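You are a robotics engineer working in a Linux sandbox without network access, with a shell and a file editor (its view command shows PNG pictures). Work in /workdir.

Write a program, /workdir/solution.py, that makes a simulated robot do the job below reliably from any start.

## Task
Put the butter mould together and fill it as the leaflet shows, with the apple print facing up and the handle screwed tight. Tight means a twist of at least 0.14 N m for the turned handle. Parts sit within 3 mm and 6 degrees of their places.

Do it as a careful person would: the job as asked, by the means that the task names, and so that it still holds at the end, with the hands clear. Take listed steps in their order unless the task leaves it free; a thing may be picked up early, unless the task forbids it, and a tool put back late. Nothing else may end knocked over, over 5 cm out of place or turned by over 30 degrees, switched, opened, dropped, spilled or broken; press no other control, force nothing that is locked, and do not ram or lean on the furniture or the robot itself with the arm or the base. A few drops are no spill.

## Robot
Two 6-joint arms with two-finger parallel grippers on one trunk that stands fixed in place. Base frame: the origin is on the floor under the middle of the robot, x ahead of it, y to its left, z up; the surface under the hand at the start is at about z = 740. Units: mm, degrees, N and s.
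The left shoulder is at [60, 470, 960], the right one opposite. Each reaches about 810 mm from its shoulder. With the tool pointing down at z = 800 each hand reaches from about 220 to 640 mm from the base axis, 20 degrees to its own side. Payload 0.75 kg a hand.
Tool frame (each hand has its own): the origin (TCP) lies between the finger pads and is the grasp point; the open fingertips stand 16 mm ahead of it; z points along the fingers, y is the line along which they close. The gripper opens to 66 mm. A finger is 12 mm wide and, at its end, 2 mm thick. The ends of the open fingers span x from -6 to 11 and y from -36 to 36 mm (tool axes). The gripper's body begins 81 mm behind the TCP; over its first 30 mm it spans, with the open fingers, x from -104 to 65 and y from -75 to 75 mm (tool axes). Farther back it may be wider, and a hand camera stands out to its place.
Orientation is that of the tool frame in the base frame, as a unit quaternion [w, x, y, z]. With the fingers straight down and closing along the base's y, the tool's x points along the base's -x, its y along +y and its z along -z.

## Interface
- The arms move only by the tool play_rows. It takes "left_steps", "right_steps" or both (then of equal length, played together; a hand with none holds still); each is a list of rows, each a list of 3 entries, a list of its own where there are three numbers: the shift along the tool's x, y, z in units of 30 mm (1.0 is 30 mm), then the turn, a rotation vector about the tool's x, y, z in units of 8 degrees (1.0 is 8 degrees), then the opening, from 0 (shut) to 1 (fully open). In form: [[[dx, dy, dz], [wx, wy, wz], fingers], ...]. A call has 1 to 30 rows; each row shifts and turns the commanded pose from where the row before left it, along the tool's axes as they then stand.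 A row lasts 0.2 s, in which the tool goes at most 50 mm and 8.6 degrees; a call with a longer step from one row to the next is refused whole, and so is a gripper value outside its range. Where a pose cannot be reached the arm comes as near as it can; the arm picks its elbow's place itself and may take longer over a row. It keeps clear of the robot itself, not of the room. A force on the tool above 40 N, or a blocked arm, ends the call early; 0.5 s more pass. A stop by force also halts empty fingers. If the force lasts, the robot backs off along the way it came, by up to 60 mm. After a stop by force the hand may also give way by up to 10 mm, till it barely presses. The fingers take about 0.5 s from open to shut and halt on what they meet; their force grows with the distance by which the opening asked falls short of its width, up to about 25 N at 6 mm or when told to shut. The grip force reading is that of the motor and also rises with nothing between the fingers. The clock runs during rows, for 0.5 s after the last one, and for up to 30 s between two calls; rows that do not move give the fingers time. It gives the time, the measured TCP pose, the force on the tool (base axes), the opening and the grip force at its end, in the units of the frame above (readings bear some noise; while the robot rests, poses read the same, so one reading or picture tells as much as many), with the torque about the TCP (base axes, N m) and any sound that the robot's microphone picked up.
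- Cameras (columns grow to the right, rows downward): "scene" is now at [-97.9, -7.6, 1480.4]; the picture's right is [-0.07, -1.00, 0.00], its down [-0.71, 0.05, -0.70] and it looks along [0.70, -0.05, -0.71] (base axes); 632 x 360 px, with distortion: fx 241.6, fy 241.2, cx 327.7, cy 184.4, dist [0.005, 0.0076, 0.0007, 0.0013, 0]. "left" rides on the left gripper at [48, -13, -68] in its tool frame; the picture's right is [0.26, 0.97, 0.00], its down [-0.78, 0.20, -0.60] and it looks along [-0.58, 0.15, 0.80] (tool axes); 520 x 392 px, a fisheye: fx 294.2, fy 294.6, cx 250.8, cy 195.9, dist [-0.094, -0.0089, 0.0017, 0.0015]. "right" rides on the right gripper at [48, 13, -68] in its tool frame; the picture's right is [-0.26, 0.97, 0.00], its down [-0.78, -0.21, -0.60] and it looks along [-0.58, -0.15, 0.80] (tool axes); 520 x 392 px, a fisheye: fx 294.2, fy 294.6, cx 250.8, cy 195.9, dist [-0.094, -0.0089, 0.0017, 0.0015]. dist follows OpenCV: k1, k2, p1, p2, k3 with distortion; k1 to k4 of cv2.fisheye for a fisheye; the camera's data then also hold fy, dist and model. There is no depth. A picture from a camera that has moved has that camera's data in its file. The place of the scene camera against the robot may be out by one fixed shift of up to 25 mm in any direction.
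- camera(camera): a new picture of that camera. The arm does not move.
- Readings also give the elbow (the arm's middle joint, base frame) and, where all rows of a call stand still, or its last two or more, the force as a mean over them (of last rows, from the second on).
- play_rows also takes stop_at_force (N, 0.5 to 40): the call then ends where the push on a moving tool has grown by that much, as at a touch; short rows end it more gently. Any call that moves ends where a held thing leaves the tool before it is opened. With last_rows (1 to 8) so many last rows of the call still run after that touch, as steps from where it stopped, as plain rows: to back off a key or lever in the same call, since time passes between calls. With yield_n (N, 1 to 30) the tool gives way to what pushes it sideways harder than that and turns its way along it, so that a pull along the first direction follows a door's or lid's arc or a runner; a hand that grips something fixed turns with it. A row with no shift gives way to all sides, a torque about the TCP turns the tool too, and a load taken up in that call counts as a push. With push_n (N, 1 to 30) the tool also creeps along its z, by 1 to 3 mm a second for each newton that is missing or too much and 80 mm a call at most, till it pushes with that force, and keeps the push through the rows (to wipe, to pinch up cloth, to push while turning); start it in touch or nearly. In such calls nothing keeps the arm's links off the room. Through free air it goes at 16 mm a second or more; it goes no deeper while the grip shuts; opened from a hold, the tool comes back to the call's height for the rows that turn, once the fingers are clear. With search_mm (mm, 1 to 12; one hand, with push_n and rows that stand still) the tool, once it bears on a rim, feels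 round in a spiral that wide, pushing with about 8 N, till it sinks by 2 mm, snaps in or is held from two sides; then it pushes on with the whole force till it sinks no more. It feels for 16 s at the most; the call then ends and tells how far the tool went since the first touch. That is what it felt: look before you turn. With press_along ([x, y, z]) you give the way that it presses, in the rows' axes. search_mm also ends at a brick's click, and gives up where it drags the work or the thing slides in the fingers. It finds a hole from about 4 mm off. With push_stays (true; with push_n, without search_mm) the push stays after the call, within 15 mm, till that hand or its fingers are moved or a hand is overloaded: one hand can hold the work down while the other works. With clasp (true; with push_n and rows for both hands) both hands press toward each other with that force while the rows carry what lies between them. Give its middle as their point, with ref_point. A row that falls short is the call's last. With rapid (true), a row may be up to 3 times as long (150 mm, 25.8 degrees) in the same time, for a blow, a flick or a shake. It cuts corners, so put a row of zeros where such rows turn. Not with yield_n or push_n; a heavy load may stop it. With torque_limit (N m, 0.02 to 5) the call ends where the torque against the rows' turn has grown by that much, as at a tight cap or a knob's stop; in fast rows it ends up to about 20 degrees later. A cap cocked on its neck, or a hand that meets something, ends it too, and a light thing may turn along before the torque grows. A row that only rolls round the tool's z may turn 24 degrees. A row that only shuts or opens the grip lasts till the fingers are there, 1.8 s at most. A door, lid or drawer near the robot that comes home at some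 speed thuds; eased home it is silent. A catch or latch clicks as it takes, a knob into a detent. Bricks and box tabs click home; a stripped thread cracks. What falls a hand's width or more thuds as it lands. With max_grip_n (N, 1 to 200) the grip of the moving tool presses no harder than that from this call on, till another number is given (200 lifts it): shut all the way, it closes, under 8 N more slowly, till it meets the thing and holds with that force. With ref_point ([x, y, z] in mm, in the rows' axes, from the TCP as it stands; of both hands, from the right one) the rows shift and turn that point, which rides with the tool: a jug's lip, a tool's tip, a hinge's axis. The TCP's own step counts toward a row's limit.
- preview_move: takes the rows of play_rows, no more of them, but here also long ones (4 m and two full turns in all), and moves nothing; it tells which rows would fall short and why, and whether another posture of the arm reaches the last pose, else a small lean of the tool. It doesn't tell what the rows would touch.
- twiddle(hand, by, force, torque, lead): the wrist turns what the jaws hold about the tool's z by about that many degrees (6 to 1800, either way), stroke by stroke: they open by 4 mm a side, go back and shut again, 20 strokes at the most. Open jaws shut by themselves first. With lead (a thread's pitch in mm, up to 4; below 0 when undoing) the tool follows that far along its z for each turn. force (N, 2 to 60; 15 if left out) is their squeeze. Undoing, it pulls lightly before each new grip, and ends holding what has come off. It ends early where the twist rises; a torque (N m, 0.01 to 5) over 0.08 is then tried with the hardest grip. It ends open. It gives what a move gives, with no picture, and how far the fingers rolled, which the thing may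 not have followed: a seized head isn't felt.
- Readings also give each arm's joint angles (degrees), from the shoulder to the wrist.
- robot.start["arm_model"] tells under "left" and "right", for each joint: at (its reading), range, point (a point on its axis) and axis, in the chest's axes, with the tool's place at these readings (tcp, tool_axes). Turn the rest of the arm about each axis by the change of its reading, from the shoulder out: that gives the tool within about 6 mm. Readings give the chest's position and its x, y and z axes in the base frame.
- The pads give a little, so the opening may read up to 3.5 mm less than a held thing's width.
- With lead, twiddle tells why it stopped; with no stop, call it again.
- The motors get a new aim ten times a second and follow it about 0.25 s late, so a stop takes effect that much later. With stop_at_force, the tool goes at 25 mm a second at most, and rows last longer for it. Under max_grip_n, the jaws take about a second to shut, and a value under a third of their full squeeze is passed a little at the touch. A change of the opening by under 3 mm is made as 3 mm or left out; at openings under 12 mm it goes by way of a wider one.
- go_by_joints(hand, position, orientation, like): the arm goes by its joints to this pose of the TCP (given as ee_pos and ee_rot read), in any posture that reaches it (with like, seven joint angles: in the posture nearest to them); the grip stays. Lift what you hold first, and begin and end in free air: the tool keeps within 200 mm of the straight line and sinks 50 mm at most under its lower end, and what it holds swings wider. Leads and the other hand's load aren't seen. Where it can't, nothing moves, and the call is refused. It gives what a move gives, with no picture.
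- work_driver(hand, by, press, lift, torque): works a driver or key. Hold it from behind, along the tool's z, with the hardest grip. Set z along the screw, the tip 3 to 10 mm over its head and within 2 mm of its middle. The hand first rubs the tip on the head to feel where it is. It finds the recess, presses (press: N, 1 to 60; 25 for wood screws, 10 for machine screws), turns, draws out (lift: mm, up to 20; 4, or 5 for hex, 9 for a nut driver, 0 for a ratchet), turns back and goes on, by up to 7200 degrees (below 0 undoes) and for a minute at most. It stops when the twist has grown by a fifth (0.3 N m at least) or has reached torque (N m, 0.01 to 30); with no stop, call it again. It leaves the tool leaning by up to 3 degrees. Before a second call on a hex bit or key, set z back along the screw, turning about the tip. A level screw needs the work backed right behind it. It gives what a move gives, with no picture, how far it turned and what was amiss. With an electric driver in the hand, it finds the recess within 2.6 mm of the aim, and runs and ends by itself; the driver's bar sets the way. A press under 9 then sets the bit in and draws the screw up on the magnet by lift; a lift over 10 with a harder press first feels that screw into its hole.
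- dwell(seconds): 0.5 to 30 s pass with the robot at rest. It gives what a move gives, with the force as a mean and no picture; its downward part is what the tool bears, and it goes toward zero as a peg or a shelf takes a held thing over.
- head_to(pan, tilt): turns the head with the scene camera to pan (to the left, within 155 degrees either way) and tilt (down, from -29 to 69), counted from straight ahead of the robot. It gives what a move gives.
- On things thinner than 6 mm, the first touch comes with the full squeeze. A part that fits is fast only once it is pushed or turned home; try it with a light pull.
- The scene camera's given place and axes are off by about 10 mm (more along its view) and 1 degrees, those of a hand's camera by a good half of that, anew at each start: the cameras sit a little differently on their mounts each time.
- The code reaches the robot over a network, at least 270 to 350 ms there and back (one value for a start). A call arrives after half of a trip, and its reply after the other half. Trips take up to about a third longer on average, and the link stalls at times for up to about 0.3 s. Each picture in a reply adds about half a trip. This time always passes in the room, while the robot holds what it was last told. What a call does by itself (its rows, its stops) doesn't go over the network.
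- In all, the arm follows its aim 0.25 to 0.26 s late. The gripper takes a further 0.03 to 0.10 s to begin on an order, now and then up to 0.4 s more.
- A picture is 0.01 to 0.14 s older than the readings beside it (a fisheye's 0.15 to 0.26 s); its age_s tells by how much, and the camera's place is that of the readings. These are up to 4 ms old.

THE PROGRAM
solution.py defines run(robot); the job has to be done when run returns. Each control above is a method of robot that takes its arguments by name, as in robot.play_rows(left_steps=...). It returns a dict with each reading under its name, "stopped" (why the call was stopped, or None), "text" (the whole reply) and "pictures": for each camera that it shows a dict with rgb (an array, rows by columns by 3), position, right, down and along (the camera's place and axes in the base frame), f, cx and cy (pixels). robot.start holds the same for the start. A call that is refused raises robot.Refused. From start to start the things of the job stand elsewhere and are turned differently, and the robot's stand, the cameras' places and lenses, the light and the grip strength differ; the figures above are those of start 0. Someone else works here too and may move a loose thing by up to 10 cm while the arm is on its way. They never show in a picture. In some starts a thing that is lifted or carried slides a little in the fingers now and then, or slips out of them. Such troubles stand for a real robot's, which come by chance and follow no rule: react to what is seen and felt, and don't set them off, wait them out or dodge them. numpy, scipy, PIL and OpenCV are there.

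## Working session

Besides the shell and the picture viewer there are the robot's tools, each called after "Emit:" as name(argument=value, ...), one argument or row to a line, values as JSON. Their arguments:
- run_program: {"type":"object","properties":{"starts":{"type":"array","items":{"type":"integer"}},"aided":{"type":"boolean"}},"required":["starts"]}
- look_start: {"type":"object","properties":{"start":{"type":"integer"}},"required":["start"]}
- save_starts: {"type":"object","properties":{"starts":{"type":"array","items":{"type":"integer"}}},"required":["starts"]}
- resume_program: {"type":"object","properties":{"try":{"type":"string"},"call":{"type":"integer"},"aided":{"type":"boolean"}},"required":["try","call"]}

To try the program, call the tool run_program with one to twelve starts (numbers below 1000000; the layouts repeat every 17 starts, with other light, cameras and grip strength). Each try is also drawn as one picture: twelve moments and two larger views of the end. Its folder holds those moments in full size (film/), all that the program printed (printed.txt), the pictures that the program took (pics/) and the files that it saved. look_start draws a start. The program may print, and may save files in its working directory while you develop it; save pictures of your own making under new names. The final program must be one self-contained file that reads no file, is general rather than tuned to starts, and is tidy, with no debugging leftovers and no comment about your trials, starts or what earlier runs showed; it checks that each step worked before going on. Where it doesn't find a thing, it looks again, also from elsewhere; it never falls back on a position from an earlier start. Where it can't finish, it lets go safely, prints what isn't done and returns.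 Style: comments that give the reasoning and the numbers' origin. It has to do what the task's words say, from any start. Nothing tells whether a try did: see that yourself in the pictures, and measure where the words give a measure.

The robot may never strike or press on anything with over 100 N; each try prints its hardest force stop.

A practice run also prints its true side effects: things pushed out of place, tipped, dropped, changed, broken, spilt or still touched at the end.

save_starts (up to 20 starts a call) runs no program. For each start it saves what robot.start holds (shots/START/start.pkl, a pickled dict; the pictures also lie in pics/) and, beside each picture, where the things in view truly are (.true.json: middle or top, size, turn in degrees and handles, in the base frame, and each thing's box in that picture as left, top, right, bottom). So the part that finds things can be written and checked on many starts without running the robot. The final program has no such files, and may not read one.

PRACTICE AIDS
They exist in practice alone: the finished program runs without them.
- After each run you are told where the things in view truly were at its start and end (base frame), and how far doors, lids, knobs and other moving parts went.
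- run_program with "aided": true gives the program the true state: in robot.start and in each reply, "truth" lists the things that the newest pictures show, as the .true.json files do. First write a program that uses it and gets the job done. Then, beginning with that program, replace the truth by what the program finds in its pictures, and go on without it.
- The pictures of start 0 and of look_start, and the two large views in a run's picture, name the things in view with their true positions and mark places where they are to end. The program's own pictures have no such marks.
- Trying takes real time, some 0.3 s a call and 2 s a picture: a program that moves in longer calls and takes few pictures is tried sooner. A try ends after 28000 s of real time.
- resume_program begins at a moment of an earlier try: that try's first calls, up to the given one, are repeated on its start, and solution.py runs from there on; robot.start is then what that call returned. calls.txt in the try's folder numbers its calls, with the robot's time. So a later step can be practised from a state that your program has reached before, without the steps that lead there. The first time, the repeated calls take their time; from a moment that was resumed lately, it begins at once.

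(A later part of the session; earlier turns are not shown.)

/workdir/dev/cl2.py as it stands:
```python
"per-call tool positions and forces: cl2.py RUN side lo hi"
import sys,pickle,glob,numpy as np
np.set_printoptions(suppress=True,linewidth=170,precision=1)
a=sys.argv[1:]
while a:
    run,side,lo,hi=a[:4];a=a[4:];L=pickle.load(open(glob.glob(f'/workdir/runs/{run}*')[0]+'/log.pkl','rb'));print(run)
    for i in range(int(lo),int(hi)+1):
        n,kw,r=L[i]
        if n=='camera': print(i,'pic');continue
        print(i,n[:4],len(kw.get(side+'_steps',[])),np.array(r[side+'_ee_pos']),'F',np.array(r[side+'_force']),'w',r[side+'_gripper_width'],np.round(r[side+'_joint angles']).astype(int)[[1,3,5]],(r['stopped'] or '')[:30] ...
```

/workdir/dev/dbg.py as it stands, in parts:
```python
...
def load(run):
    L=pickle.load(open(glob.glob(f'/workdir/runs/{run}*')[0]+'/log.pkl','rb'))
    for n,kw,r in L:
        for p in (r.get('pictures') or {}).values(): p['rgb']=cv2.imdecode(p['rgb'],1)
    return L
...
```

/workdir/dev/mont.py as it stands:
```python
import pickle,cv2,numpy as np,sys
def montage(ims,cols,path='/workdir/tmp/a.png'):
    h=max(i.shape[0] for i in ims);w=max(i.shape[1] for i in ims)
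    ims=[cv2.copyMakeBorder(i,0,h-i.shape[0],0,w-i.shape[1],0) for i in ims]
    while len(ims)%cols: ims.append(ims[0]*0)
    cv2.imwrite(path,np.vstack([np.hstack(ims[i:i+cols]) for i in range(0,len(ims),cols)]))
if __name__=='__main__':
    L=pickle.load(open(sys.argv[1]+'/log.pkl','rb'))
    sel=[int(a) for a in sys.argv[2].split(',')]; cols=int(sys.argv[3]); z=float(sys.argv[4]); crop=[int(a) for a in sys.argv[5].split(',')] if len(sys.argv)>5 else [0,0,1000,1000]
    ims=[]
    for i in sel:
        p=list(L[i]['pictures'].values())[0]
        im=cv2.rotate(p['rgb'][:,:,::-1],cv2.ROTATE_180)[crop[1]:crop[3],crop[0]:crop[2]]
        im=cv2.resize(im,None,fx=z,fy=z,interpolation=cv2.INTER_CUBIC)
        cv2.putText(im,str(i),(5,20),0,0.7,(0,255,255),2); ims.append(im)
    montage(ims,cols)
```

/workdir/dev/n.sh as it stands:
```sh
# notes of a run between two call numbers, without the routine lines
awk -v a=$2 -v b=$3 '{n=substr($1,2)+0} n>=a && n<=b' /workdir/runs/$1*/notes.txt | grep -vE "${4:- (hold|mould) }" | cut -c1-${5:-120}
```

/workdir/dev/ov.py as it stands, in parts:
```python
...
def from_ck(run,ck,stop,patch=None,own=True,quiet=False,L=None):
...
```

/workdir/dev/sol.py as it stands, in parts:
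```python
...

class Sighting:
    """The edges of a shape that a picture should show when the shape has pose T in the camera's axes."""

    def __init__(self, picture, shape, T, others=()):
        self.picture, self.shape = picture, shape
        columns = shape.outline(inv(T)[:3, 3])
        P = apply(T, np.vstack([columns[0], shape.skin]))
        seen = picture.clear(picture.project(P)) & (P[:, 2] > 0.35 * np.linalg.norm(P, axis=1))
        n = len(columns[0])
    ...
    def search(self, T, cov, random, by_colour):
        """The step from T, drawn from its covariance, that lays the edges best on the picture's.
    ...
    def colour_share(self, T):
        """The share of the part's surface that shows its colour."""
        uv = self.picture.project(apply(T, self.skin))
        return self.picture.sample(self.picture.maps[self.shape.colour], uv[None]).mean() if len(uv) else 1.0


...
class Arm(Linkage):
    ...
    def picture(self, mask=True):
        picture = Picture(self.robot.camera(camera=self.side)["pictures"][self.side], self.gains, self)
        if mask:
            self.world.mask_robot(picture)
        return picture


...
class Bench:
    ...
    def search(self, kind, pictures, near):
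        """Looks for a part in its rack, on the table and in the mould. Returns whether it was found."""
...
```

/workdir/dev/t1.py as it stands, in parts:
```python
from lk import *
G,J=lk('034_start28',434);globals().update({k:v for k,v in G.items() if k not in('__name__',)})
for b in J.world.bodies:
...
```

View /workdir/tmp/a.png

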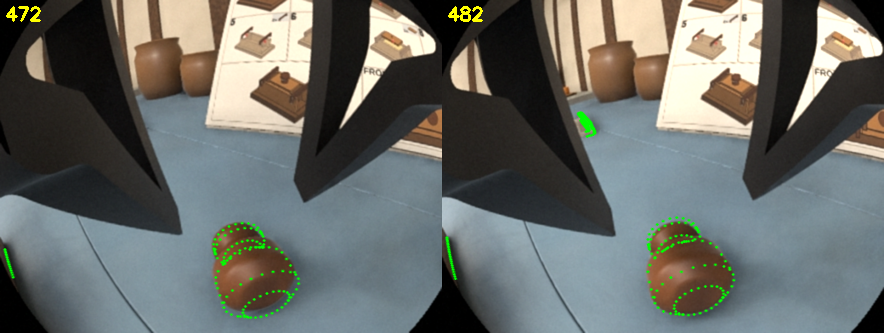

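```bash
cd /workdir/dev; cat kin.py; cat > t2.py <<'E'
from ov import *
def patch(G):
    S=G['Sighting'];r0=S.refine
    def refine(s,T,cov,x):
        o=r0(s,T,cov,x)
        if s.shape is G['SHAPES']['handle'] and s.picture.index in(482,458): print(s.picture.index,'share',round(o[3],2),'colour',round(s.colour_share(T@G['step'](o[0])),2),o[0].round(1),len(s.points))
        return o
    S.refine=refine
G=from_ck('034_start28',480,484,patch,quiet=True)
p=G['PICS'][482];import cv2
r,g,b=cv2.split(p.rgb);w=(r-b)/(r+b+20)
print(p.rgb[290:350:12,240:300:12].round(0).reshape(-1,3));print(np.median(w[w<-0.04]),(w<-0.04).mean())
montage([np.uint8(np.dstack([p.maps[k]]*3)*255) for k in('wood','butter','table')],3)
E
python t2.py
```

```text
"offline kinematic rehearsal of the plans on the true layouts (no pictures, ideal arms)"
from dbg import *
import sol
class KRobot:
    def __init__(s):
        s.T={k:hand_pose(330,y,1030) for k,y in(('left',150),('right',-235))};s.w={'left':66,'right':66};s.rows=0;s.start={**s.reply(),'pictures':{k:{'rgb':np.full((9,9,3),99)} for k in s.T}}
    def reply(s):
        r={'stopped':None}
        for k,T in s.T.items():
            q=solve_joints(k,T);q=q-Arm.friction(Arm,q[None])[1][0];M=chain(k,q)[0];x,y,z,w=Rotation.from_matrix(M[:3,:3]).as_quat()
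            r.update({k+'_ee_pos':M[:3,3],k+'_ee_rot':[w,x,y,z],k+'_gripper_width':s.w[k],k+'_force':[0,0,0],k+'_gripper_force':0})
        return r
    def play_rows(s,**kw):
        for k in s.T:
            for d,w,o in kw.get(k+'_steps',[]):
                s.T[k]=s.T[k]@step(np.r_[np.array(d)*30,np.array(w)*8]);s.w[k]=max(o*66,s.hold);s.rows+=1
        return s.reply()
    hold=0
class KJob(Job):
    def confirm(s,*a): pass
    def check_hold(s,arm): return {}
    def check_mould(s,arm): return {}
    def reach_for(s,arm,body,grip):
        s.robot.hold=0;Job.reach_for(s,arm,body,grip);s.robot.hold=grip.width
    def screw(s,h): return True
    def inspect(s): return True
    def fit(s,arm,number):
        seat=lambda:s.base.pose()@s.seats(body.kind)[number]
        body=arm.held;f=FITS[body.kind];s.lower_into(arm,seat);body.attach(s.base);body.set_pose(seat());s.withdraw(arm)
def mk(s):
    J=KJob(KRobot());W=J.world;T=truths(s)
    for t in T:
        if 'rack' not in t['name']: Body(W,KIND[t['name']],None,truepose(t),np.zeros(6))
    for kind,(name,slots) in RACK_SLOTS.items():
        a,b=J.bodies(kind);U=a.pose()@inv(slots[0])
        if np.linalg.norm((U@slots[1]-b.pose())[:3,3])>10: U=a.pose()@turn(z=180)@inv(slots[0])
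        r=Body(W,name,None,U,np.zeros(6));a.attach(r);b.attach(r)
    W.free=(GRID[...,0]>212)&(GRID[...,0]<790)&(abs(GRID[...,1])<600)
    W.relief=np.minimum(1.7*CELL*cv2.distanceTransform(((GRID[...,0]>680)&(abs(GRID[...,1]+50)<215)).astype(np.uint8),cv2.DIST_L2,3),200)
    return J
if __name__=='__main__':
    verbose='v' in sys.argv
    def note(*a):
        if a[0]=='site' and a[1] or a[0]=='nearer' and a[3]<1.3*a[2] or a[0]=='plan' and 2<a[2]<99 or verbose and a[0] in('site','nearer','plan'): print('  ',*[sol._f(x) for x in a])
    sol.note=note
    for s in [int(a) for a in sys.argv[1:] if a!='v'] or range(17):
        J=mk(s);t0=time.time();print('layout',s)
        try:
            for n in range(25):
                if not J.advance(): break
            print('   done' if n<24 else '   LOOP',n,'acts',J.robot.rows,'rows',round(time.time()-t0),'s')
        except Trouble as e: print('   TROUBLE',e)
482 share 0.36 colour 0.96 [ 0.5  0.3  0.2 -1.6 -0.  -0. ] 116
482 share 0.41 colour 0.96 [ 0.6  0.5  0.3 -1.5  0.  -0. ] 114
482 share 0.4 colour 0.97 [ 0.3  0.6  0.1 -1.1  0.  -0. ] 114
482 share 0.46 colour 0.92 [ 2.2  0.   1.1 -2.4  0.1 -0. ] 116
482 share 0.51 colour 1.0 [-4.6  0.4 -2.5  1.8  0.2 -0. ] 116
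482 share 0.46 colour 1.0 [-4.7  0.4 -2.6  1.9  0.2  0. ] 118
482 share 0.46 colour 0.92 [ 2.2 -0.   1.1 -2.5  0.1 -0. ] 116
482 share 0.5 colour 1.0 [-4.6  0.4 -2.6  2.   0.2  0. ] 118
482 share 0.49 colour 0.99 [-4.   0.6 -1.6 -1.6  0.1 -0. ] 114
[[244. 229. 205.]
 [227. 212. 188.]
 [ 99.  74.  53.]
 [115.  81.  57.]
 [119.  86.  60.]
 [246. 231. 206.]
 [245. 230. 206.]
 [115.  84.  60.]
 [135.  97.  70.]
 [139.  98.  65.]
 [225. 208. 186.]
 [245. 229. 205.]
 [122.  90.  66.]
 [148. 113.  86.]
 [141.  99.  65.]
 [250. 235. 210.]
 [125. 105.  84.]
 [116.  87.  61.]
 [183. 155. 126.]
 [215. 193. 165.]
 [251. 234. 211.]
 [ 90.  66.  48.]
 [213. 192. 162.]
 [214. 191. 162.]
 [213. 192. 162.]]
-0.09025919 0.4606848508634223
```

View /workdir/tmp/a.png

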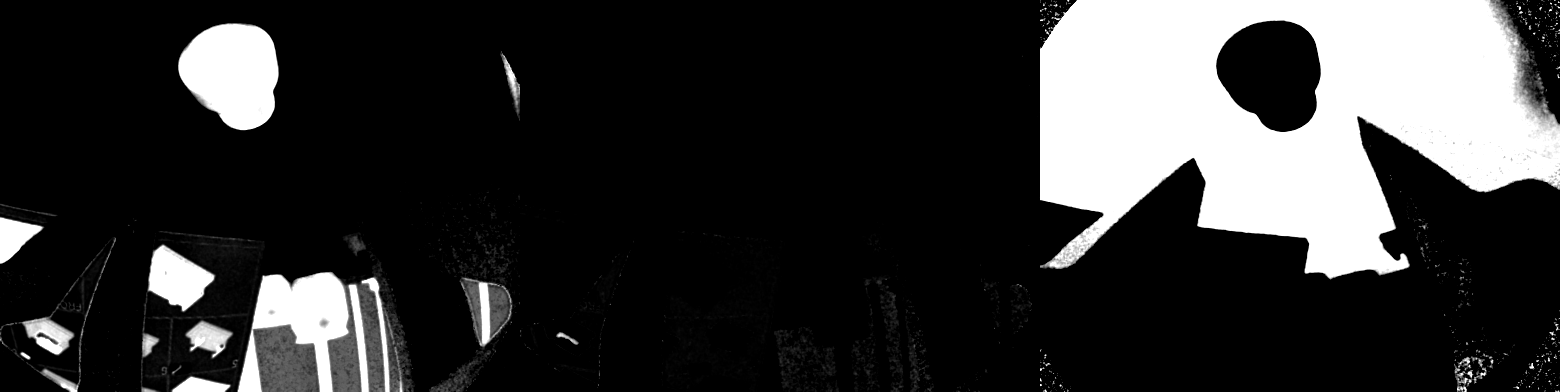

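```bash
cd /workdir; grep -h TROUBLE runs/03[0-4]*/notes.txt | sed 's/^\[[0-9]*\] //' | cut -c1-70 | sort | uniq -c | sort -rn; grep -H "slipped" runs/*/notes.txt | cut -c1-120; sh dev/n.sh 034_start32 352 400 "xxx"
```

```text
     12 TROUBLE the right arm cannot reach
     12 TROUBLE the left arm cannot reach
     11 TROUBLE the handle is out of reach
     11 TROUBLE the handle is not where it was
      5 TROUBLE the print is not where it was
      2 TROUBLE the fingers do not get down to the end
      2 TROUBLE the end is not seen in its seat
      2 TROUBLE the butter is out of reach
      2 TROUBLE the butter is not seen in its seat
      1 TROUBLE the side does not go in
      1 TROUBLE the press is not where it was
      1 TROUBLE the fingers do not get down to the print
      1 TROUBLE the fingers do not get down to the clamp
      1 TROUBLE the fingers do not get down to the base
      1 TROUBLE stopped in row 5 (right hand): the held thing left the tool; t
      1 TROUBLE stopped in row 3 (left hand): the held thing left the tool; th
      1 TROUBLE stopped in row 29 (right hand): the held thing left the tool; 
      1 TROUBLE stopped in row 26 (right hand): the held thing left the tool; 
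      1 TROUBLE stopped in row 25 (right hand): the held thing left the tool; 
      1 TROUBLE stopped in row 25 (right hand): the force on the tool passed i
      1 TROUBLE stopped in row 24 (right hand): the force on the tool passed i
      1 TROUBLE stopped in row 22 (left hand): the held thing left the tool; t
      1 TROUBLE stopped in row 21 (right hand): the force on the tool passed i
      1 TROUBLE stopped in row 19 (right hand): the force on the tool passed i
      1 TROUBLE stopped in row 17 (right hand): the force on the tool passed i
      1 TROUBLE stopped in row 16 (right hand): the held thing left the tool; 
      1 TROUBLE stopped in row 16 (right hand): the force on the tool passed i
      1 TROUBLE stopped in row 15 (right hand): the force on the tool passed i
      1 TROUBLE stopped in row 15 (left hand): the force on the tool passed it
      1 TROUBLE stopped in row 14 (right hand): the force on the tool passed i
      1 TROUBLE stopped in row 11 (right hand): the held thing left the tool; 
      1 TROUBLE not to be found: side, butter, print
      1 TROUBLE no clear way for the left arm
[354] hold 0.78 [-0.0 -0.0 1.1 -0.2 0.1 0.0]
[354] mould [('base', 0.82), ('side', 0.96), ('side', 0.0), ('end', 0.88), ('end', 0.83), ('clamp', 0.78), ('print', 0.9
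[354] hover [-1.3 1.3 26.5 0.5 0.3 0.2]
[355] down 20 [0.6 -0.8 21.8 -0.2 -0.1 0.1] [-1.3 -1.3 -1.9]
[356] down 8 [1.1 -0.3 10.9 -0.2 -0.2 0.1] [-5.0 -13.1 -2.3]
[357] down -1 [0.9 -1.6 1.8 -0.4 -0.3 0.0] [2.7 6.5 3.0]
[358] hold 0.82 [0.0 -0.0 1.1 -0.2 -0.5 -0.0]
[358] mould [('base', 0.97), ('side', 0.73), ('side', 0.9), ('end', 0.78), ('end', 0.64), ('clamp', 0.64), ('print', 0.9
[358] end [0.8 -0.7 1.4 0.2 -0.3 0.1]
[361] seated clamp 0.71 [0.4 0.4 0.0 0.0 -0.0 0.0] [0, 0]
[361] plan butter 0.0 right [3.5 0.0 48.0 0.0 180.0 0.0] 0
[363] confirm butter 1.0 [0.7 0.5 0.4 0.0 -0.1 -0.1]
[366] confirm butter 1.0 [0.1 0.5 -0.1 0.0 -0.1 0.0]
[367] at grip [-0.5 1.1 -0.8 0.0 -0.1 -0.0]
[368] gripped 52.4 6.4
[370] hold 0.89 [2.9 0.6 -3.1 -0.1 0.6 -0.0]
[371] TROUBLE stopped in row 25 (right hand): the held thing left the tool; the commanded pose is now the measured one
[379] LOST side
[379] LOST side
[379] LOST print
[379] find in side long rack 0.0
[379] find in side long rack 0.0
[379] find in side long rack 0.0
[379] find in side long rack 0.0
[379] find in side long rack 0.0
[379] find in side long rack 0.0
[379] find ['side'] None None
[379] find ['butter'] None None
[379] find ['print'] None None
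[379] find in print base 0.0
```

```bash
cd /workdir/dev; python cl2.py 034_start32 left 360 374 034_start32 right 360 374 | cut -c1-130
```

```text
034_start32
360 play 0 [261.7 627.3 994.2] F [-1.   1.  -0.2] w 22.2 [-18 122  76]  
361 pic
362 play 0 [261.7 627.2 994.2] F [0.  0.1 0. ] w 22.2 [-18 122  76]  
363 pic
364 play 0 [261.7 627.3 994.2] F [ 0.8 -0.4 -0.2] w 22.2 [-18 122  76]  
365 play 0 [261.7 627.3 994.2] F [-0.1 -0.1 -0.5] w 22.2 [-18 122  76]  
366 pic
367 play 0 [261.7 627.3 994.2] F [-0.5  0.1 -0.2] w 22.2 [-18 122  76]  
368 play 0 [261.7 627.3 994.2] F [-0.1 -0.2  0.1] w 22.2 [-18 122  76]  
369 play 0 [261.7 627.3 994.2] F [-0.2 -0.7  0.4] w 22.2 [-18 122  76]  
370 pic
371 play 0 [261.7 627.3 994.2] F [ 0.9 -0.6 -0.1] w 22.2 [-18 122  76] stopped in row 25 (right hand) 
372 play 0 [261.7 627.3 994.2] F [ 1.  -0.3  0.6] w 22.2 [-18 122  76]  
373 play 0 [261.7 627.3 994.2] F [-0.3 -0.1  0.5] w 22.2 [-18 122  76]  
374 play 0 [261.7 627.3 994.2] F [-0.1 -0.5  0.2] w 22.2 [-18 122  76]  
034_start32
360 play 25 [267.8  43.2 891.1] F [ 3.3  8.5 -0.3] w 19.8 [44 54 80]  
361 pic
362 play 20 [ 319.2 -243.9  830.8] F [1.2 0.7 3.2] w 65.6 [ 13 121  45]  
363 pic
364 play 19 [ 319.3 -243.   809.7] F [-4.5 -2.7  0. ] w 65.6 [ 16 122  41]  
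365 play 14 [ 317.7 -244.1  807.7] F [ 2.2  0.6 -1.7] w 65.6 [ 16 122  40]  
366 pic
367 play 19 [ 316.8 -243.8  787.8] F [-0.4  0.   0.5] w 65.6 [ 19 123  37]  
368 play 3 [ 316.7 -243.9  787.9] F [-1.  -0.7 -0.3] w 52.4 [ 19 123  37]  
369 play 21 [ 315.9 -245.   814. ] F [ 0.6  1.8 -6.3] w 52.4 [ 15 122  42]  
370 pic
371 play 29 [308.2 -52.2 929.9] F [-0.7 -0.9 -0.7] w 25.3 [27 76 75] stopped in row 25 (right hand) 
372 play 3 [308.2 -52.2 929.9] F [-0.8 -0.7 -1. ] w 36.3 [27 76 75]  
373 play 25 [307.9 -51.4 978.8] F [3.1 4.8 2. ] w 36.3 [25 70 83]  
374 play 19 [ 238.9 -124.9  946.9] F [4.7 9.1 0.3] w 36.3 [  2 110  57]  
```

```bash
cd /workdir; for f in $(grep -l "left the tool" runs/*/notes.txt); do echo == $f; grep -vE " (find in|mould|find) " $f | grep -B4 -A3 "left the tool" | cut -c1-100; done | head -120
```

```text
== runs/030_start17/notes.txt
[80] confirm base 0.85 [0.1 0.6 0.2 -0.0 -0.2 0.0]
[83] confirm base 0.86 [0.1 0.1 0.4 -0.0 -0.1 0.0]
[84] at grip [-0.9 -0.6 -1.1 0.1 -0.1 0.1]
[85] gripped 7.6 31.9
[87] TROUBLE stopped in row 29 (right hand): the held thing left the tool; the commanded pose is now
[95] LOST base
[95] site 202 [340.0 -20.0 135.0] 1.52 []
[97] confirm base 0.78 [-0.7 0.8 -0.1 0.1 -0.1 0.1]
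== runs/031_start19/notes.txt
[406] confirm butter 0.99 [0.2 0.6 0.8 0.0 -0.0 -0.1]
[409] confirm butter 0.99 [0.3 -0.2 0.1 0.0 -0.0 -0.0]
[410] at grip [-0.4 0.1 -0.6 0.2 -0.0 0.1]
[411] gripped 52.8 4.3
[412] TROUBLE stopped in row 11 (right hand): the held thing left the tool; the commanded pose is no
[420] plan butter 0.0 right [3.5 0.0 48.0 0.0 180.0 0.0] 0
[422] confirm butter 0.99 [-0.6 0.3 0.8 0.1 -0.1 -0.0]
[425] confirm butter 1.0 [-0.0 0.1 0.1 0.1 -0.1 0.1]
--
[455] confirm press 0.95 [0.2 0.1 0.2 0.0 0.0 -0.0]
[456] at grip [0.9 -0.9 -1.3 0.0 0.2 0.3]
[457] gripped 55.9 32.8
[459] hold 0.91 [0.7 -0.1 -0.9 -0.2 0.1 0.3]
[460] TROUBLE stopped in row 22 (left hand): the held thing left the tool; the commanded pose is now
[469] plan press 1.52 left [1.3 2.2 35.7 -87.8 152.1 3.8] 0
[471] confirm press 0.97 [0.6 -0.2 0.2 0.0 -0.0 0.0]
[474] confirm press 0.95 [-0.6 -0.4 0.4 -0.0 0.0 -0.0]
== runs/031_start21/notes.txt
[353] confirm handle 0.96 [1.0 1.9 -2.0 0.3 -0.0 0.0]
[357] confirm handle 0.95 [0.4 -0.1 -0.0 0.1 -0.0 0.0]
[358] at grip [-0.3 0.5 -0.4 -0.1 -0.2 0.1]
[359] gripped 30.2 33.0
[360] TROUBLE stopped in row 5 (right hand): the held thing left the tool; the commanded pose is now
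[368] LOST handle
[368] plan handle inf None
[368] nearer handle inf inf carry None
== runs/034_start32/notes.txt
[62] confirm butter 1.0 [-0.2 -0.8 1.5 0.2 -0.1 0.0]
[65] confirm butter 1.0 [0.1 0.3 0.4 0.0 -0.1 0.1]
[68] at grip [-1.1 0.8 0.1 -0.2 -0.1 -0.2]
[69] gripped 52.6 5.0
[70] TROUBLE stopped in row 16 (right hand): the held thing left the tool; the commanded pose is now
[78] site 32 [300.0 -20.0 105.0] 1.52 ['butter']
[78] nearer butter inf 1.73 carry right [-26.3 -216.0 3.6 -0.4 -0.1 21.1] 0
[80] confirm butter 0.99 [-0.1 -1.7 2.0 0.0 -0.4 -0.1]
--
[366] confirm butter 1.0 [0.1 0.5 -0.1 0.0 -0.1 0.0]
[367] at grip [-0.5 1.1 -0.8 0.0 -0.1 -0.0]
[368] gripped 52.4 6.4
[370] hold 0.89 [2.9 0.6 -3.1 -0.1 0.6 -0.0]
[371] TROUBLE stopped in row 25 (right hand): the held thing left the tool; the commanded pose is no
[379] LOST side
[379] LOST side
[379] LOST print
== runs/034_start33/notes.txt
[134] plan side 1.98 left [21.1 -0.0 66.1 -175.7 0.0 39.0] 12
[137] confirm side 0.92 [-0.2 1.3 0.3 0.3 -0.0 -0.2]
[141] confirm side 0.9 [-0.1 0.4 -0.1 0.2 -0.0 0.0]
[142] at grip [-0.2 -0.3 -1.1 0.3 0.2 -0.1]
[148] TROUBLE stopped in row 3 (left hand): the held thing left the tool; the commanded pose is now 
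[156] LOST long rack
[156] plan side 1.09 left [21.1 -0.0 66.1 -175.7 0.0 39.0] 0
[158] confirm side 0.91 [-0.3 0.3 0.2 0.1 0.0 0.1]
== runs/034_start34/notes.txt
[80] confirm base 0.8 [-1.0 1.2 0.3 0.2 -0.0 0.2]
[83] confirm base 0.75 [0.1 -0.1 0.5 -0.1 -0.1 -0.0]
[84] at grip [-0.9 0.2 -1.9 -0.1 -0.0 0.0]
[85] gripped 7.6 33.4
[87] TROUBLE stopped in row 26 (right hand): the held thing left the tool; the commanded pose is now
[95] LOST base
[95] site 130 [320.0 0.0 135.0] 1.52 []
[97] confirm base 0.77 [-1.9 0.1 0.6 -0.1 0.2 0.0]
```

```bash
cd /workdir; cat > dev/sl.py <<'E'
"slides in the fingers, from the notes"
import glob,re,sys,numpy as np
for f in sorted(glob.glob('/workdir/runs/%s*/notes.txt'%(sys.argv[1] if len(sys.argv)>1 else '03[1-9]'))):
    out=[];kind=None;last=None;n=0
    for l in open(f):
        w=l.split()
        if len(w)<2: continue
        if w[1]=='confirm': kind=w[2]
        if w[1]=='gripped': last=np.zeros(6);first=True;n+=1
        if w[1]=='hold':
            v=np.array(re.search(r'\[([^\]]*)\]\s*$',l)[1].split(),float);d=v-last;last=v
            if np.hypot(d[0],d[2])>(3.2 if first else 2) or abs(d[4])>3: out.append(f"{w[0]}{kind}{'*'*first}({d[0]:.0f},{d[2]:.0f},{d[4]:.0f})")
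            first=False
        if 'left the tool' in l: out.append(w[0]+kind+' OUT')
    print(f.split('/')[3],n,' '.join(out))
E
python dev/sl.py
```

```text
031_start18 6 [161]side(0,3,-0)
031_start19 21 [118]base*(-2,1,10) [241]side(-0,-7,-0) [271]end*(6,-10,-4) [312]end(-8,1,0) [319]end(1,-4,2) [327]end(4,1,6) [359]clamp(1,-3,2) [412]butter OUT [430]butter*(-2,-4,2) [460]press OUT
031_start21 11 [95]print(-0,-6,0) [121]side(2,-8,-0) [235]end(-2,-3,1) [254]clamp(-3,-3,2) [280]clamp(1,-5,-1) [360]handle OUT
031_start23 4 [135]side(9,-3,-1) [159]side(6,5,-5) [176]side(4,4,-4) [190]side(-2,3,-4) [205]side(-3,4,-6)
032_start19 1 
033_start24 17 [283]clamp*(2,2,1) [343]butter*(3,-3,-0) [410]handle(1,-1,-6)
033_start25 18 [73]butter(4,-1,-2) [122]print(-0,-6,0) [134]print(-1,2,-1) [152]side(1,-2,-3) [262]end(1,-3,-1) [290]clamp(1,-1,-4) [387]press(-1,-5,1)
033_start27 0 
033_start35 22 [412]butter(2,-0,-7)
033_start38 17 [147]side(1,-2,-3) [216]end(0,-6,-1) [253]clamp*(3,2,-3) [301]butter*(3,-2,-0) [303]butter(-1,-5,1)
033_start40 18 [161]side*(-17,4,-0) [164]side(17,-3,0) [176]side(1,2,-4) [278]clamp(1,0,-6)
034_start26 19 
034_start27 20 [343]butter*(3,-2,-1) [440]handle*(-1,1,10)
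034_start28 14 [188]end*(-3,3,-0)
034_start29 18 [71]butter*(3,-2,-0)
034_start30 19 [101]base(0,-2,-5) [277]end(0,-3,-0) [292]end(-2,-0,5) [376]butter*(-1,-1,4) [406]press(-0,-3,0)
034_start31 16 [249]end*(2,3,0) [264]end(-2,0,10) [309]clamp(-5,2,2) [315]clamp(3,-1,-1) [340]clamp(-4,1,-2) [343]clamp(5,-1,-2) [363]butter*(2,-10,2) [393]press(0,-5,-0)
034_start32 11 [70]butter OUT [88]butter*(3,-4,-0) [189]side(-0,4,2) [210]side(1,2,-1) [253]end(2,-4,-1) [370]butter*(3,-3,1) [371]butter OUT
034_start33 16 [74]base(-1,-2,0) [148]side OUT [186]side(1,2,-3) [491]handle(-2,13,7) [493]handle(2,-13,4) [503]handle(0,1,3)
034_start34 21 [70]butter*(4,-4,-0) [87]base OUT [256]side(0,0,3) [306]side(-1,0,3) [341]end(-0,-7,0) [525]handle*(1,3,0) [566]handle(0,-4,-1)
034_start36 0 
```

```bash
cd /workdir; sh dev/n.sh 034_start27 334 362 "xxx" | cut -c1-90; cd dev; python ov.py 034_start27 339,343,351,356 1.4
```

```text
[334] confirm butter 1.0 [0.3 0.1 -0.1 0.1 -0.1 -0.0]
[338] confirm butter 0.97 [-0.0 -0.3 -0.4 0.1 -0.1 0.0]
[339] at grip [-0.4 -0.4 -0.2 0.4 -0.1 0.1]
[340] gripped 53.0 3.3
[343] hold 0.87 [3.1 0.5 -1.8 0.3 -0.7 0.0]
[345] hold 0.91 [2.3 0.5 -1.6 0.5 -0.1 0.2]
[345] mould [('base', 0.95), ('side', 0.98), ('end', 0.0), ('clamp', 0.9)]
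[345] wait [-4.9 -1.9 83.4 -0.3 -0.4 -0.2]
[350] hold 0.83 [0.5 0.6 -1.2 0.4 1.0 0.1]
[350] mould [('base', 0.97), ('side', 0.8), ('side', 0.98), ('end', 0.84), ('clamp', 0.87)
[350] hover [-1.5 -0.7 67.1 -0.2 -0.9 -0.3]
[352] hold 0.8 [0.5 0.6 -1.1 0.4 1.0 -0.0]
[352] mould [('base', 0.95), ('side', 0.78), ('side', 1.0), ('end', 0.77), ('clamp', 0.99)
[352] hover [0.2 0.4 60.2 -0.0 0.1 -0.2]
[353] down 50 [-1.1 -1.4 55.0 -0.6 0.4 -0.0] [-2.3 -2.7 -3.5]
[354] hold 0.81 [-0.3 0.6 -0.9 0.3 1.4 -0.1]
[354] mould [('base', 0.95), ('side', 0.77), ('side', 0.96), ('end', 0.88), ('clamp', 1.0)
[354] end [-1.4 -1.5 54.9 -0.6 -0.1 -0.4]
[354] AGAIN butter [-1.4 -1.5 54.9 -0.6 -0.1 -0.4]
[356] hold 0.84 [0.4 0.6 -1.2 0.2 1.2 -0.1]
[356] mould [('base', 1.0), ('side', 0.75), ('side', 0.96), ('end', 0.9), ('clamp', 0.86)]
[356] wait [-0.8 -2.0 69.9 -0.9 0.2 -0.1]
[360] hold 0.84 [0.5 0.6 -1.2 0.2 1.2 -0.0]
[360] mould [('base', 1.0), ('side', 0.88), ('side', 1.0), ('end', 0.93), ('clamp', 0.96),
[360] hover [-0.1 0.7 64.3 0.1 -0.0 -0.1]
```

View /workdir/tmp/a.png

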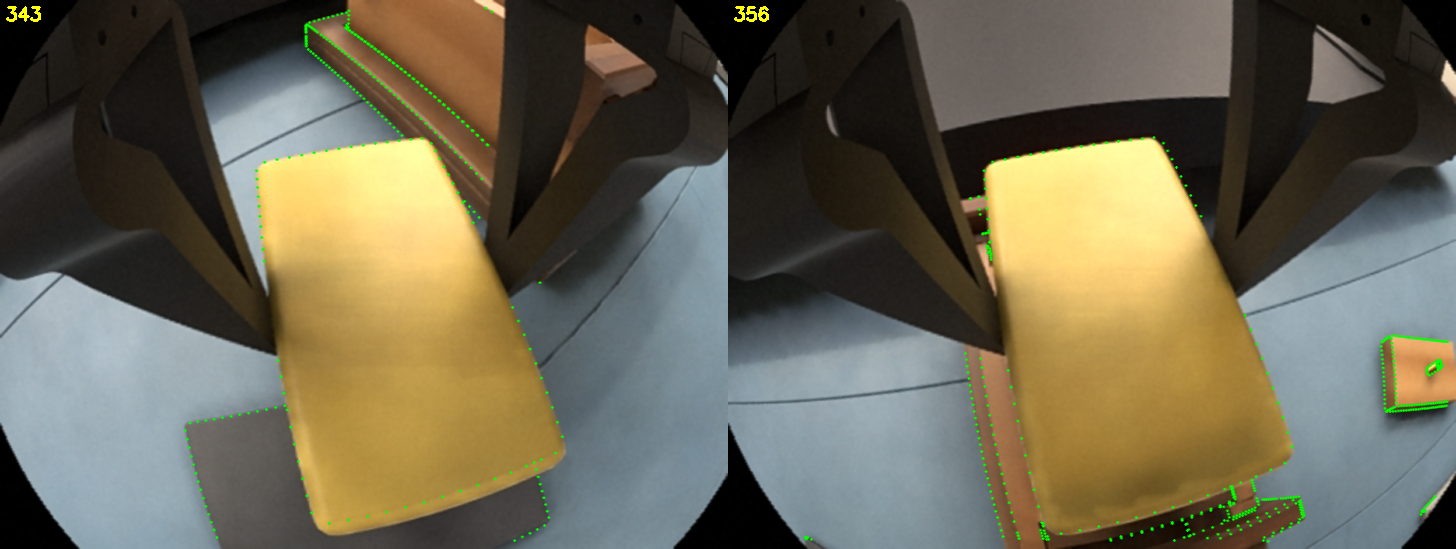

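```bash
cd /workdir; python - <<'E'
import json,glob,collections
S=collections.Counter()
for f in glob.glob('shots/*/pics/*scene*.true.json'):
    T=json.load(open(f));T=T if isinstance(T,list) else list(T.values())[0] if not 'things' in T else T['things']
    for t in T: S[t['name'],tuple(round(v) for v in t['size'])]+=1
for k in sorted(S): print(k,S[k])
E
for r in 29 34; do grep -nE "butter|inspect" runs/034_start$r/notes.txt | grep -v mould | cut -c1-330 | tail -8; done
```

```text
('apple print board', (100, 57, 12)) 57
('butter block', (98, 54, 44)) 57
('butter slate', (130, 84, 7)) 55
('end board', (10, 66, 66)) 114
('grooved side', (176, 12, 76)) 114
('leaflet', (420, 193, 265)) 1
('long rack', (140, 88, 20)) 32
('mould base', (216, 124, 33)) 57
('mould clamp', (10, 104, 37)) 114
('pressing board', (101, 57, 30)) 57
('short rack', (60, 82, 20)) 49
('turned handle', (34, 34, 42)) 57
13:[63] confirm butter 1.0 [-0.7 -1.5 1.2 0.2 -0.1 0.0]
14:[65] confirm butter 1.0 [-0.1 0.0 0.3 0.1 -0.0 -0.0]
20:[80] confirm butter 1.0 [-3.2 0.5 0.3 0.0 -0.1 -0.2]
230:[391] plan butter 0.0 right [-3.5 0.0 48.0 -180.0 0.0 0.0] 0
231:[393] confirm butter 0.96 [0.2 -0.0 0.3 -0.0 0.1 -0.0]
232:[396] confirm butter 0.96 [-0.4 0.1 0.3 -0.0 0.1 0.0]
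252:[419] seated butter 0.94 [0.8 1.3 -3.1 -0.5 0.2 0.0] [0, 0]
330:[555] inspect [('side', [-0.1, -35.7, 14.4]), ('side', [0.2, 36.1, 14.5]), ('end', [-57.2, -1.2, 25.4]), ('end', [57.3, -0.5, 25.4]), ('butter', [-0.1, -0.5, 35.0]), ('press', [0.7, 0.1, 79.9]), ('clamp', [-74.4, 1.0, 66.5]), ('clamp', [74.6, -0.3, 66.6]), ('handle', [0.7, 0.5, 96.9]), ('print', [-1.1, 0.1, 24.2])]
13:[62] confirm butter 0.9 [-0.9 0.2 0.9 0.1 -0.6 0.1]
14:[65] confirm butter 0.89 [0.2 -0.2 0.3 0.1 -0.2 0.0]
20:[78] confirm butter 1.0 [-3.1 0.6 0.7 0.0 -0.0 0.0]
318:[452] plan butter 0.0 right [3.5 0.0 48.0 0.0 180.0 0.0] 0
319:[454] confirm butter 1.0 [0.7 1.6 0.7 0.1 -0.1 -0.2]
320:[456] confirm butter 0.97 [0.2 0.3 0.0 0.0 -0.1 -0.0]
340:[480] seated butter 1.0 [-0.6 1.5 -3.8 -0.1 -0.8 -0.4] [0, 0]
428:[640] inspect [('side', [0.2, -34.9, 14.6]), ('side', [0.9, 35.7, 14.5]), ('end', [-57.2, 0.5, 25.0]), ('end', [58.3, -0.9, 25.1]), ('butter', [1.1, -1.6, 34.8]), ('print', [0.6, -0.0, 24.3]), ('press', [-0.0, 1.2, 80.4]), ('clamp', [75.2, -0.6, 66.8]), ('clamp', [-74.2, 0.1, 66.6]), ('handle', [-0.4, -0.0, 97.1])]
```

```bash
cd /workdir; sh dev/n.sh 034_start29 399 419 " mould " | cut -c1-90;sh dev/n.sh 034_start34 459 480 " mould " | cut -c1-90; cd dev; python ov.py 034_start29 419 1.6; cp ../tmp/a.png ../tmp/b.png;  python ov.py 034_start34 480 1.6; python -c "
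import cv2,numpy as np
cv2.imwrite('../tmp/a.png',np.hstack([cv2.imread('../tmp/b.png'),cv2.imread('../tmp/a.png')]))"
```

```text
[400] hold 0.93 [2.1 0.6 -0.7 0.5 0.4 0.3]
[402] hold 0.92 [2.3 0.7 -0.8 0.5 0.4 0.2]
[402] wait [-1.0 -1.7 79.7 -0.4 0.2 -0.4]
[406] hold 0.88 [2.3 0.7 -0.8 0.5 0.4 0.2]
[406] hover [0.3 -0.6 65.8 -0.2 -0.1 0.0]
[411] hold 0.85 [2.2 0.7 -0.7 0.6 0.4 0.2]
[411] hover [-0.3 -0.0 59.1 -0.0 -0.1 -0.0]
[412] down 50 [0.2 2.0 53.1 0.5 -0.2 0.1] [-0.5 -0.6 -1.7]
[413] down 38 [-1.2 -0.2 38.7 -0.0 -0.1 0.3] [-4.3 -7.2 -4.3]
[414] down 26 [0.6 1.4 28.0 0.3 -0.3 -0.0] [-2.1 -2.0 -3.9]
[415] down 24.4 [0.5 2.7 26.3 0.6 -0.3 0.1] [5.7 8.8 -2.0]
[416] hold 0.89 [2.2 0.6 -0.3 0.6 -0.0 -0.1]
[416] end [0.7 2.3 26.4 0.5 -0.7 -0.1]
[419] seated butter 0.94 [0.8 1.3 -3.1 -0.5 0.2 0.0] [0, 0]
[419] plan press 0.0 left [3.5 0.0 24.0 0.0 180.0 0.0] 0
[459] gripped 52.4 6.0
[462] hold 0.93 [1.6 0.4 -2.6 -0.3 0.2 -0.1]
[464] hold 0.8 [1.6 0.4 -2.6 -0.3 0.1 -0.1]
[464] wait [-0.3 0.7 82.7 0.2 -0.3 -0.1]
[467] hold 0.85 [1.5 0.4 -2.5 -0.3 0.2 0.0]
[467] hover [-1.0 0.2 66.7 0.3 -0.2 -0.1]
[472] hold 0.88 [1.4 0.4 -2.5 -0.3 0.2 0.1]
[472] hover [0.6 -0.3 59.1 -0.1 -0.4 0.1]
[473] down 50 [-0.8 0.9 51.3 0.3 0.2 0.2] [2.2 3.3 -2.4]
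[474] down 38 [0.0 1.8 39.7 0.5 0.2 -0.1] [2.7 3.2 -2.1]
[475] down 26 [0.8 2.4 29.1 0.5 -0.0 -0.3] [0.6 -0.1 -2.7]
[476] down 22.51 [0.1 1.9 26.8 0.4 0.2 0.1] [2.5 4.4 -0.9]
[477] hold 0.9 [1.4 0.4 -2.5 -0.3 0.3 0.0]
[477] end [0.0 2.1 26.1 0.4 0.1 -0.4]
[480] seated butter 1.0 [-0.6 1.5 -3.8 -0.1 -0.8 -0.4] [0, 0]
[480] plan press 0.02 left [2.4 0.0 24.7 0.0 175.0 0.0] 0
```

View /workdir/tmp/a.png

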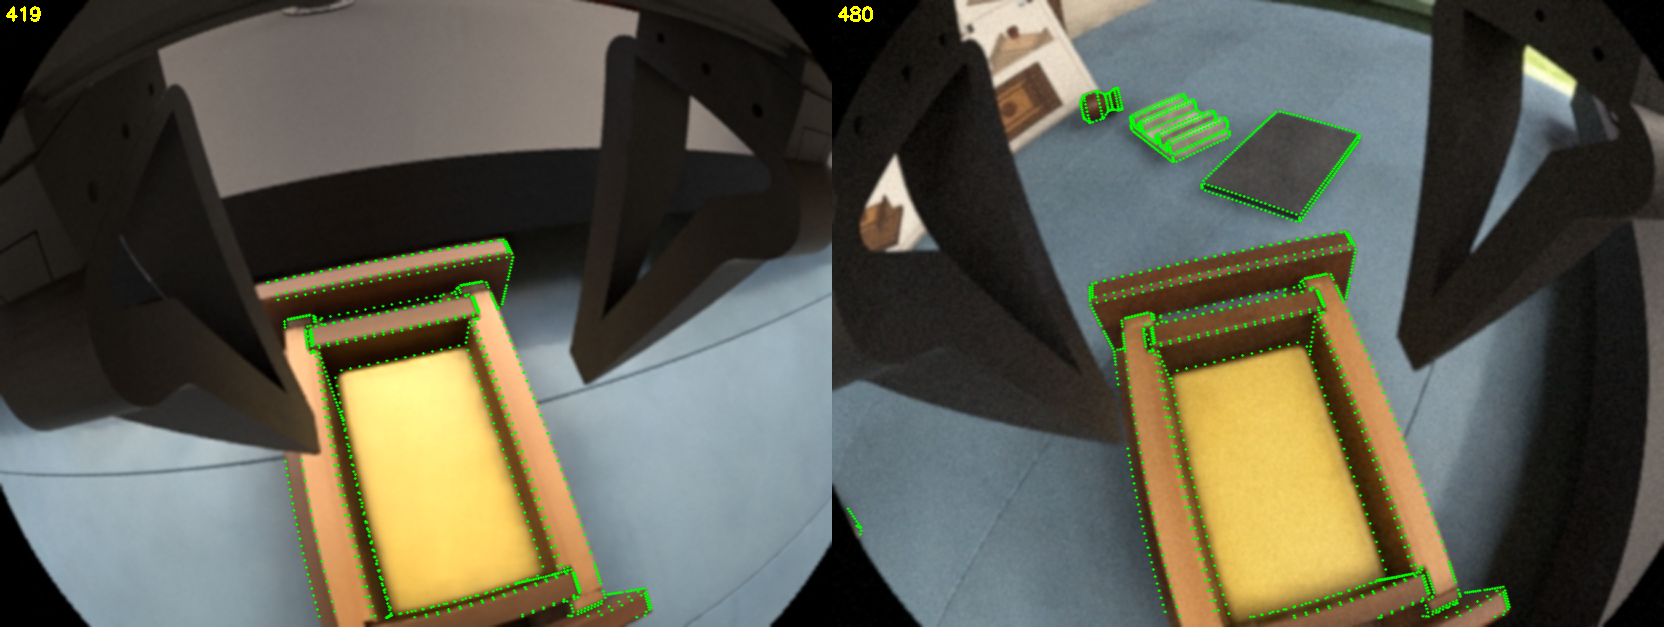

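```bash
cd /workdir; cp -r src tmp/src_bak2; cat dev/x_5.py | head -40; python - <<'E'
import json
T=json.load(open('shots/0/pics/000_scene.true.json')) if __import__('os').path.exists('shots/0/pics/000_scene.true.json') else None
print(str(T)[:900])
E
ls shots/0/pics; cat dev/dbg.py | head -60; cat dev/replay.py
```

```text
def run(robot):
    global ROBOT
    ROBOT=robot=Recorder(robot)
    try:
        J=Job(robot);J.survey(J.calibrate());rng=np.random.default_rng(1)
        for arm in J.arms:
            n=0;arm.opening=66.0
            for _ in range(3000):
                b=J.world.bodies[rng.integers(len(J.world.bodies))]
                T=shift(*b.middle()+[0,0,rng.uniform(70,130)])@turn(z=rng.uniform(0,360))@turn(y=-rng.uniform(0,45))@DOWN
                if not np.isfinite(reach_cost(arm,T)) or clearance(J.world,apply(T,hand_points(66)[0])).min()<40: continue
                try: J.go(arm,arm.joints_for(T))
                except Trouble as e: note('TROUBLE',e);continue
                if n%2: arm.line(T)
                robot.camera(camera=arm.side);n+=1
                if n>=30: break
    finally: robot.dump()
{'time_s': 0.0, 'things': [{'name': 'mould base', 'centre': [554.0, -38.0, 756.0], 'size': [216.0, 124.0, 33.0], 'yaw': 99.0, 'tilt': 0, 'foot_top_z': [740.0, 773.0], 'box': [296, 178, 357, 212]}, {'name': 'apple print board', 'centre': [392.0, 120.0, 746.0], 'size': [100.0, 57.0, 12.0], 'yaw': 152.0, 'tilt': 0, 'foot_top_z': [740.0, 752.0], 'box': [268, 217, 297, 248]}, {'name': 'grooved side', 'centre': [603.0, 261.0, 786.0], 'size': [176.0, 12.0, 76.0], 'yaw': -103.0, 'tilt': 0, 'foot_top_z': [748.0, 824.0], 'box': [226, 173, 273, 193]}, {'name': 'end board', 'centre': [534.0, -257.0, 781.0], 'size': [10.0, 66.0, 66.0], 'yaw': -22.0, 'tilt': 0, 'foot_top_z':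 [748.0, 814.0], 'box': [373, 183, 393, 199]}, {'name': 'mould clamp', 'centre': [594.0, -395.0, 759.0], 'size': [10.0, 104.0, 37.0], 'yaw': -104.0, 'tilt': 0, 'foot_top_z': [740.0, 777.0], 'box': [409, 171, 414, 194]}, {'name': 'g
000_left.json
000_left.png
000_left.true.json
000_right.json
000_right.png
000_right.true.json
000_scene.json
000_scene.png
000_scene.true.json
import sys; sys.path.insert(0,'/workdir/dev')
from sol import *
import pickle,json,glob,time
from mont import montage
np.set_printoptions(suppress=True,linewidth=170,precision=2)
KIND={'mould base':'base','apple print board':'print','grooved side':'side','end board':'end','mould clamp':'clamp','butter block':'butter','pressing board':'press','turned handle':'handle','butter slate':'slate','short rack':'short rack','long rack':'long rack'}
def truepose(t):
    T=turn(z=t['yaw'])
    if t['name']=='turned handle' and t['tilt']>45: T=T@turn(y=-90)
    return pose(T[:3,:3],np.array(t['centre'][:2]+[np.mean(t['foot_top_z'])])-T[:3,2]*t['size'][2]/2)
def readq(r,side):
    w,x,y,z=r[side+'_ee_rot'];return solve_joints(side,pose(Rotation.from_quat([x,y,z,w]).as_matrix(),r[side+'_ee_pos']))
def overlay(W,pic,z=2,crop=None,mask=True,extra=()):
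    im=pic.rgb[:,:,::-1].copy()*1.15
    if mask: im[pic.blocked]=im[pic.blocked]*.8+[40,0,20]
    im=cv2.resize(np.clip(im,0,255).astype(np.uint8),None,fx=z,fy=z,interpolation=cv2.INTER_CUBIC)
    C=inv(W.camera_of(pic).pose())
    pts=[apply(C@b.pose(),W.sighting(pic,b.shape,C@b.pose(),[b]).points) for b in W.bodies]+list(extra)
    for P in pts:
        for u in pic.project(P): cv2.circle(im,tuple(np.round((u+.5)*z*16-8).astype(int)),int(12),(0,255,0),-1,cv2.LINE_AA,4)
    if pic.fisheye: im=cv2.rotate(im,cv2.ROTATE_180)
    if crop: im=im[int(crop[1]*z):int(crop[3]*z),int(crop[0]*z):int(crop[2]*z)]
    return im
def load(run):
    L=pickle.load(open(glob.glob(f'/workdir/runs/{run}*')[0]+'/log.pkl','rb'))
    for n,kw,r in L:
        for p in (r.get('pictures') or {}).values(): p['rgb']=cv2.imdecode(p['rgb'],1)
    return L
def shots(L): return [(i,k,p) for i,(n,kw,r) in enumerate(L) if n=='camera' for k,p in r['pictures'].items()]
def raw(p,z=1,text=''):
    im=p['rgb'][:,:,::-1].copy()
    if p['model']=='fisheye': im=cv2.rotate(im,cv2.ROTATE_180)
    im=cv2.resize(im,None,fx=z,fy=z,interpolation=cv2.INTER_CUBIC if z>1 else cv2.INTER_AREA);cv2.putText(im,str(text),(5,20),0,.6,(0,255,255),2);return im
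def truths(s):
    from lay import layout
    return [t for t in layout(s) if t['name'] in KIND]
def replay_pics(L,W,A):
    "yield pictures of a log, keeping the arms' readings"
    for i,(n,kw,r) in enumerate(L):
        if 'left_ee_pos' in r:
            for s,a in A.items(): a.moved_to(readq(r,s));a.width=r[s+'_gripper_width']
        if n=='camera':
            for k,p in r['pictures'].items(): yield i,k,p
"replay a logged run through the current solution.py: replay(run, hook)"
import sys;sys.path.insert(0,'/workdir/dev')
import dbg
from dbg import *
class Done(BaseException): pass
class Fake:
    class Refused(Exception): pass
    def __init__(s,L,stop): s.L=L;s.start=L[0][2];s.i=1;s.last=s.start;s.stop=stop
    def __getattr__(s,name):
        def g(**kw):
            if s.i>=len(s.L) or s.i>=s.stop: raise Done()
            if name=='camera':
                while s.L[s.i][0]!='camera': s.i+=1;print('skipped',s.i)
            elif s.L[s.i][0]=='camera': print('extra',s.i);return s.last
            r=s.L[s.i][2];s.i+=1
            if 'left_ee_pos' in r: s.last=r
            return r
        return g
def replay(run,stop=10**9,patch=None,quiet=0,own=False):
    src=open(glob.glob(f'/workdir/runs/{run}*')[0]+'/solution.py' if own else '/workdir/solution.py').read()
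    G={};exec(compile(src,'solution.py','exec'),G);F=Fake(load(run),stop)
    G['Recorder'].dump=lambda s:None
    n0=G['note'];G['note']=lambda *a:n0(*a) if F.i>quiet else None
    W0=G['World'].__init__
    def init(s): W0(s);G['WORLD']=s
    G['World'].__init__=init
    P0=G['Picture'].__init__;G['PICS']={}
    def pinit(s,*a,**k): P0(s,*a,**k);s.index=F.i;G['PICS']={**dict(list(G['PICS'].items())[-3:]),F.i:s}
    G['Picture'].__init__=pinit
    G['F']=F
    if patch: patch(G)
    try: G['run'](F)
    except Done: pass
    except G['Trouble'] as e: print('Trouble',e)
    return G
def trace(G,lo,hi,z=1.5):
    "print details of matches and draw overlays for pictures lo..hi"
    S=G['Sighting'];r0=S.refine;ims=G['IMS']=[]
    def refine(s,T,cov,x):
        r=r0(s,T,cov,x)
        if lo<=s.picture.index<=hi:
            kind=[k for k,v in G['SHAPES'].items() if v is s.shape]
            print('   ',s.picture.index,kind,'n',len(s.points),'view %.2f'%s.in_view,'x0',x,'x',r[0],'share %.2f col %.2f'%(r[3],s.colour_share(T@step(r[0]))))
        return r
    S.refine=refine
    o0=G['World'].observe
    def observe(s,p,*a,**k):
        r=o0(s,p,*a,**k)
        if lo<=p.index<=hi:
            im=overlay(s,p,z);cv2.putText(im,str(p.index),(5,20),0,.6,(0,255,255),2);ims.append(im)
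        return r
    G['World'].observe=observe
if __name__=='__main__':
    lo,hi=int(sys.argv[2]),int(sys.argv[3]);z=float(sys.argv[4]) if len(sys.argv)>4 else 1.5
    G=replay(sys.argv[1],hi+1,lambda G:trace(G,lo,hi,z),lo,own='own' in sys.argv)
    if G['IMS']: montage(G['IMS'],min(len(G['IMS']),2 if z>1.2 else 3))
```

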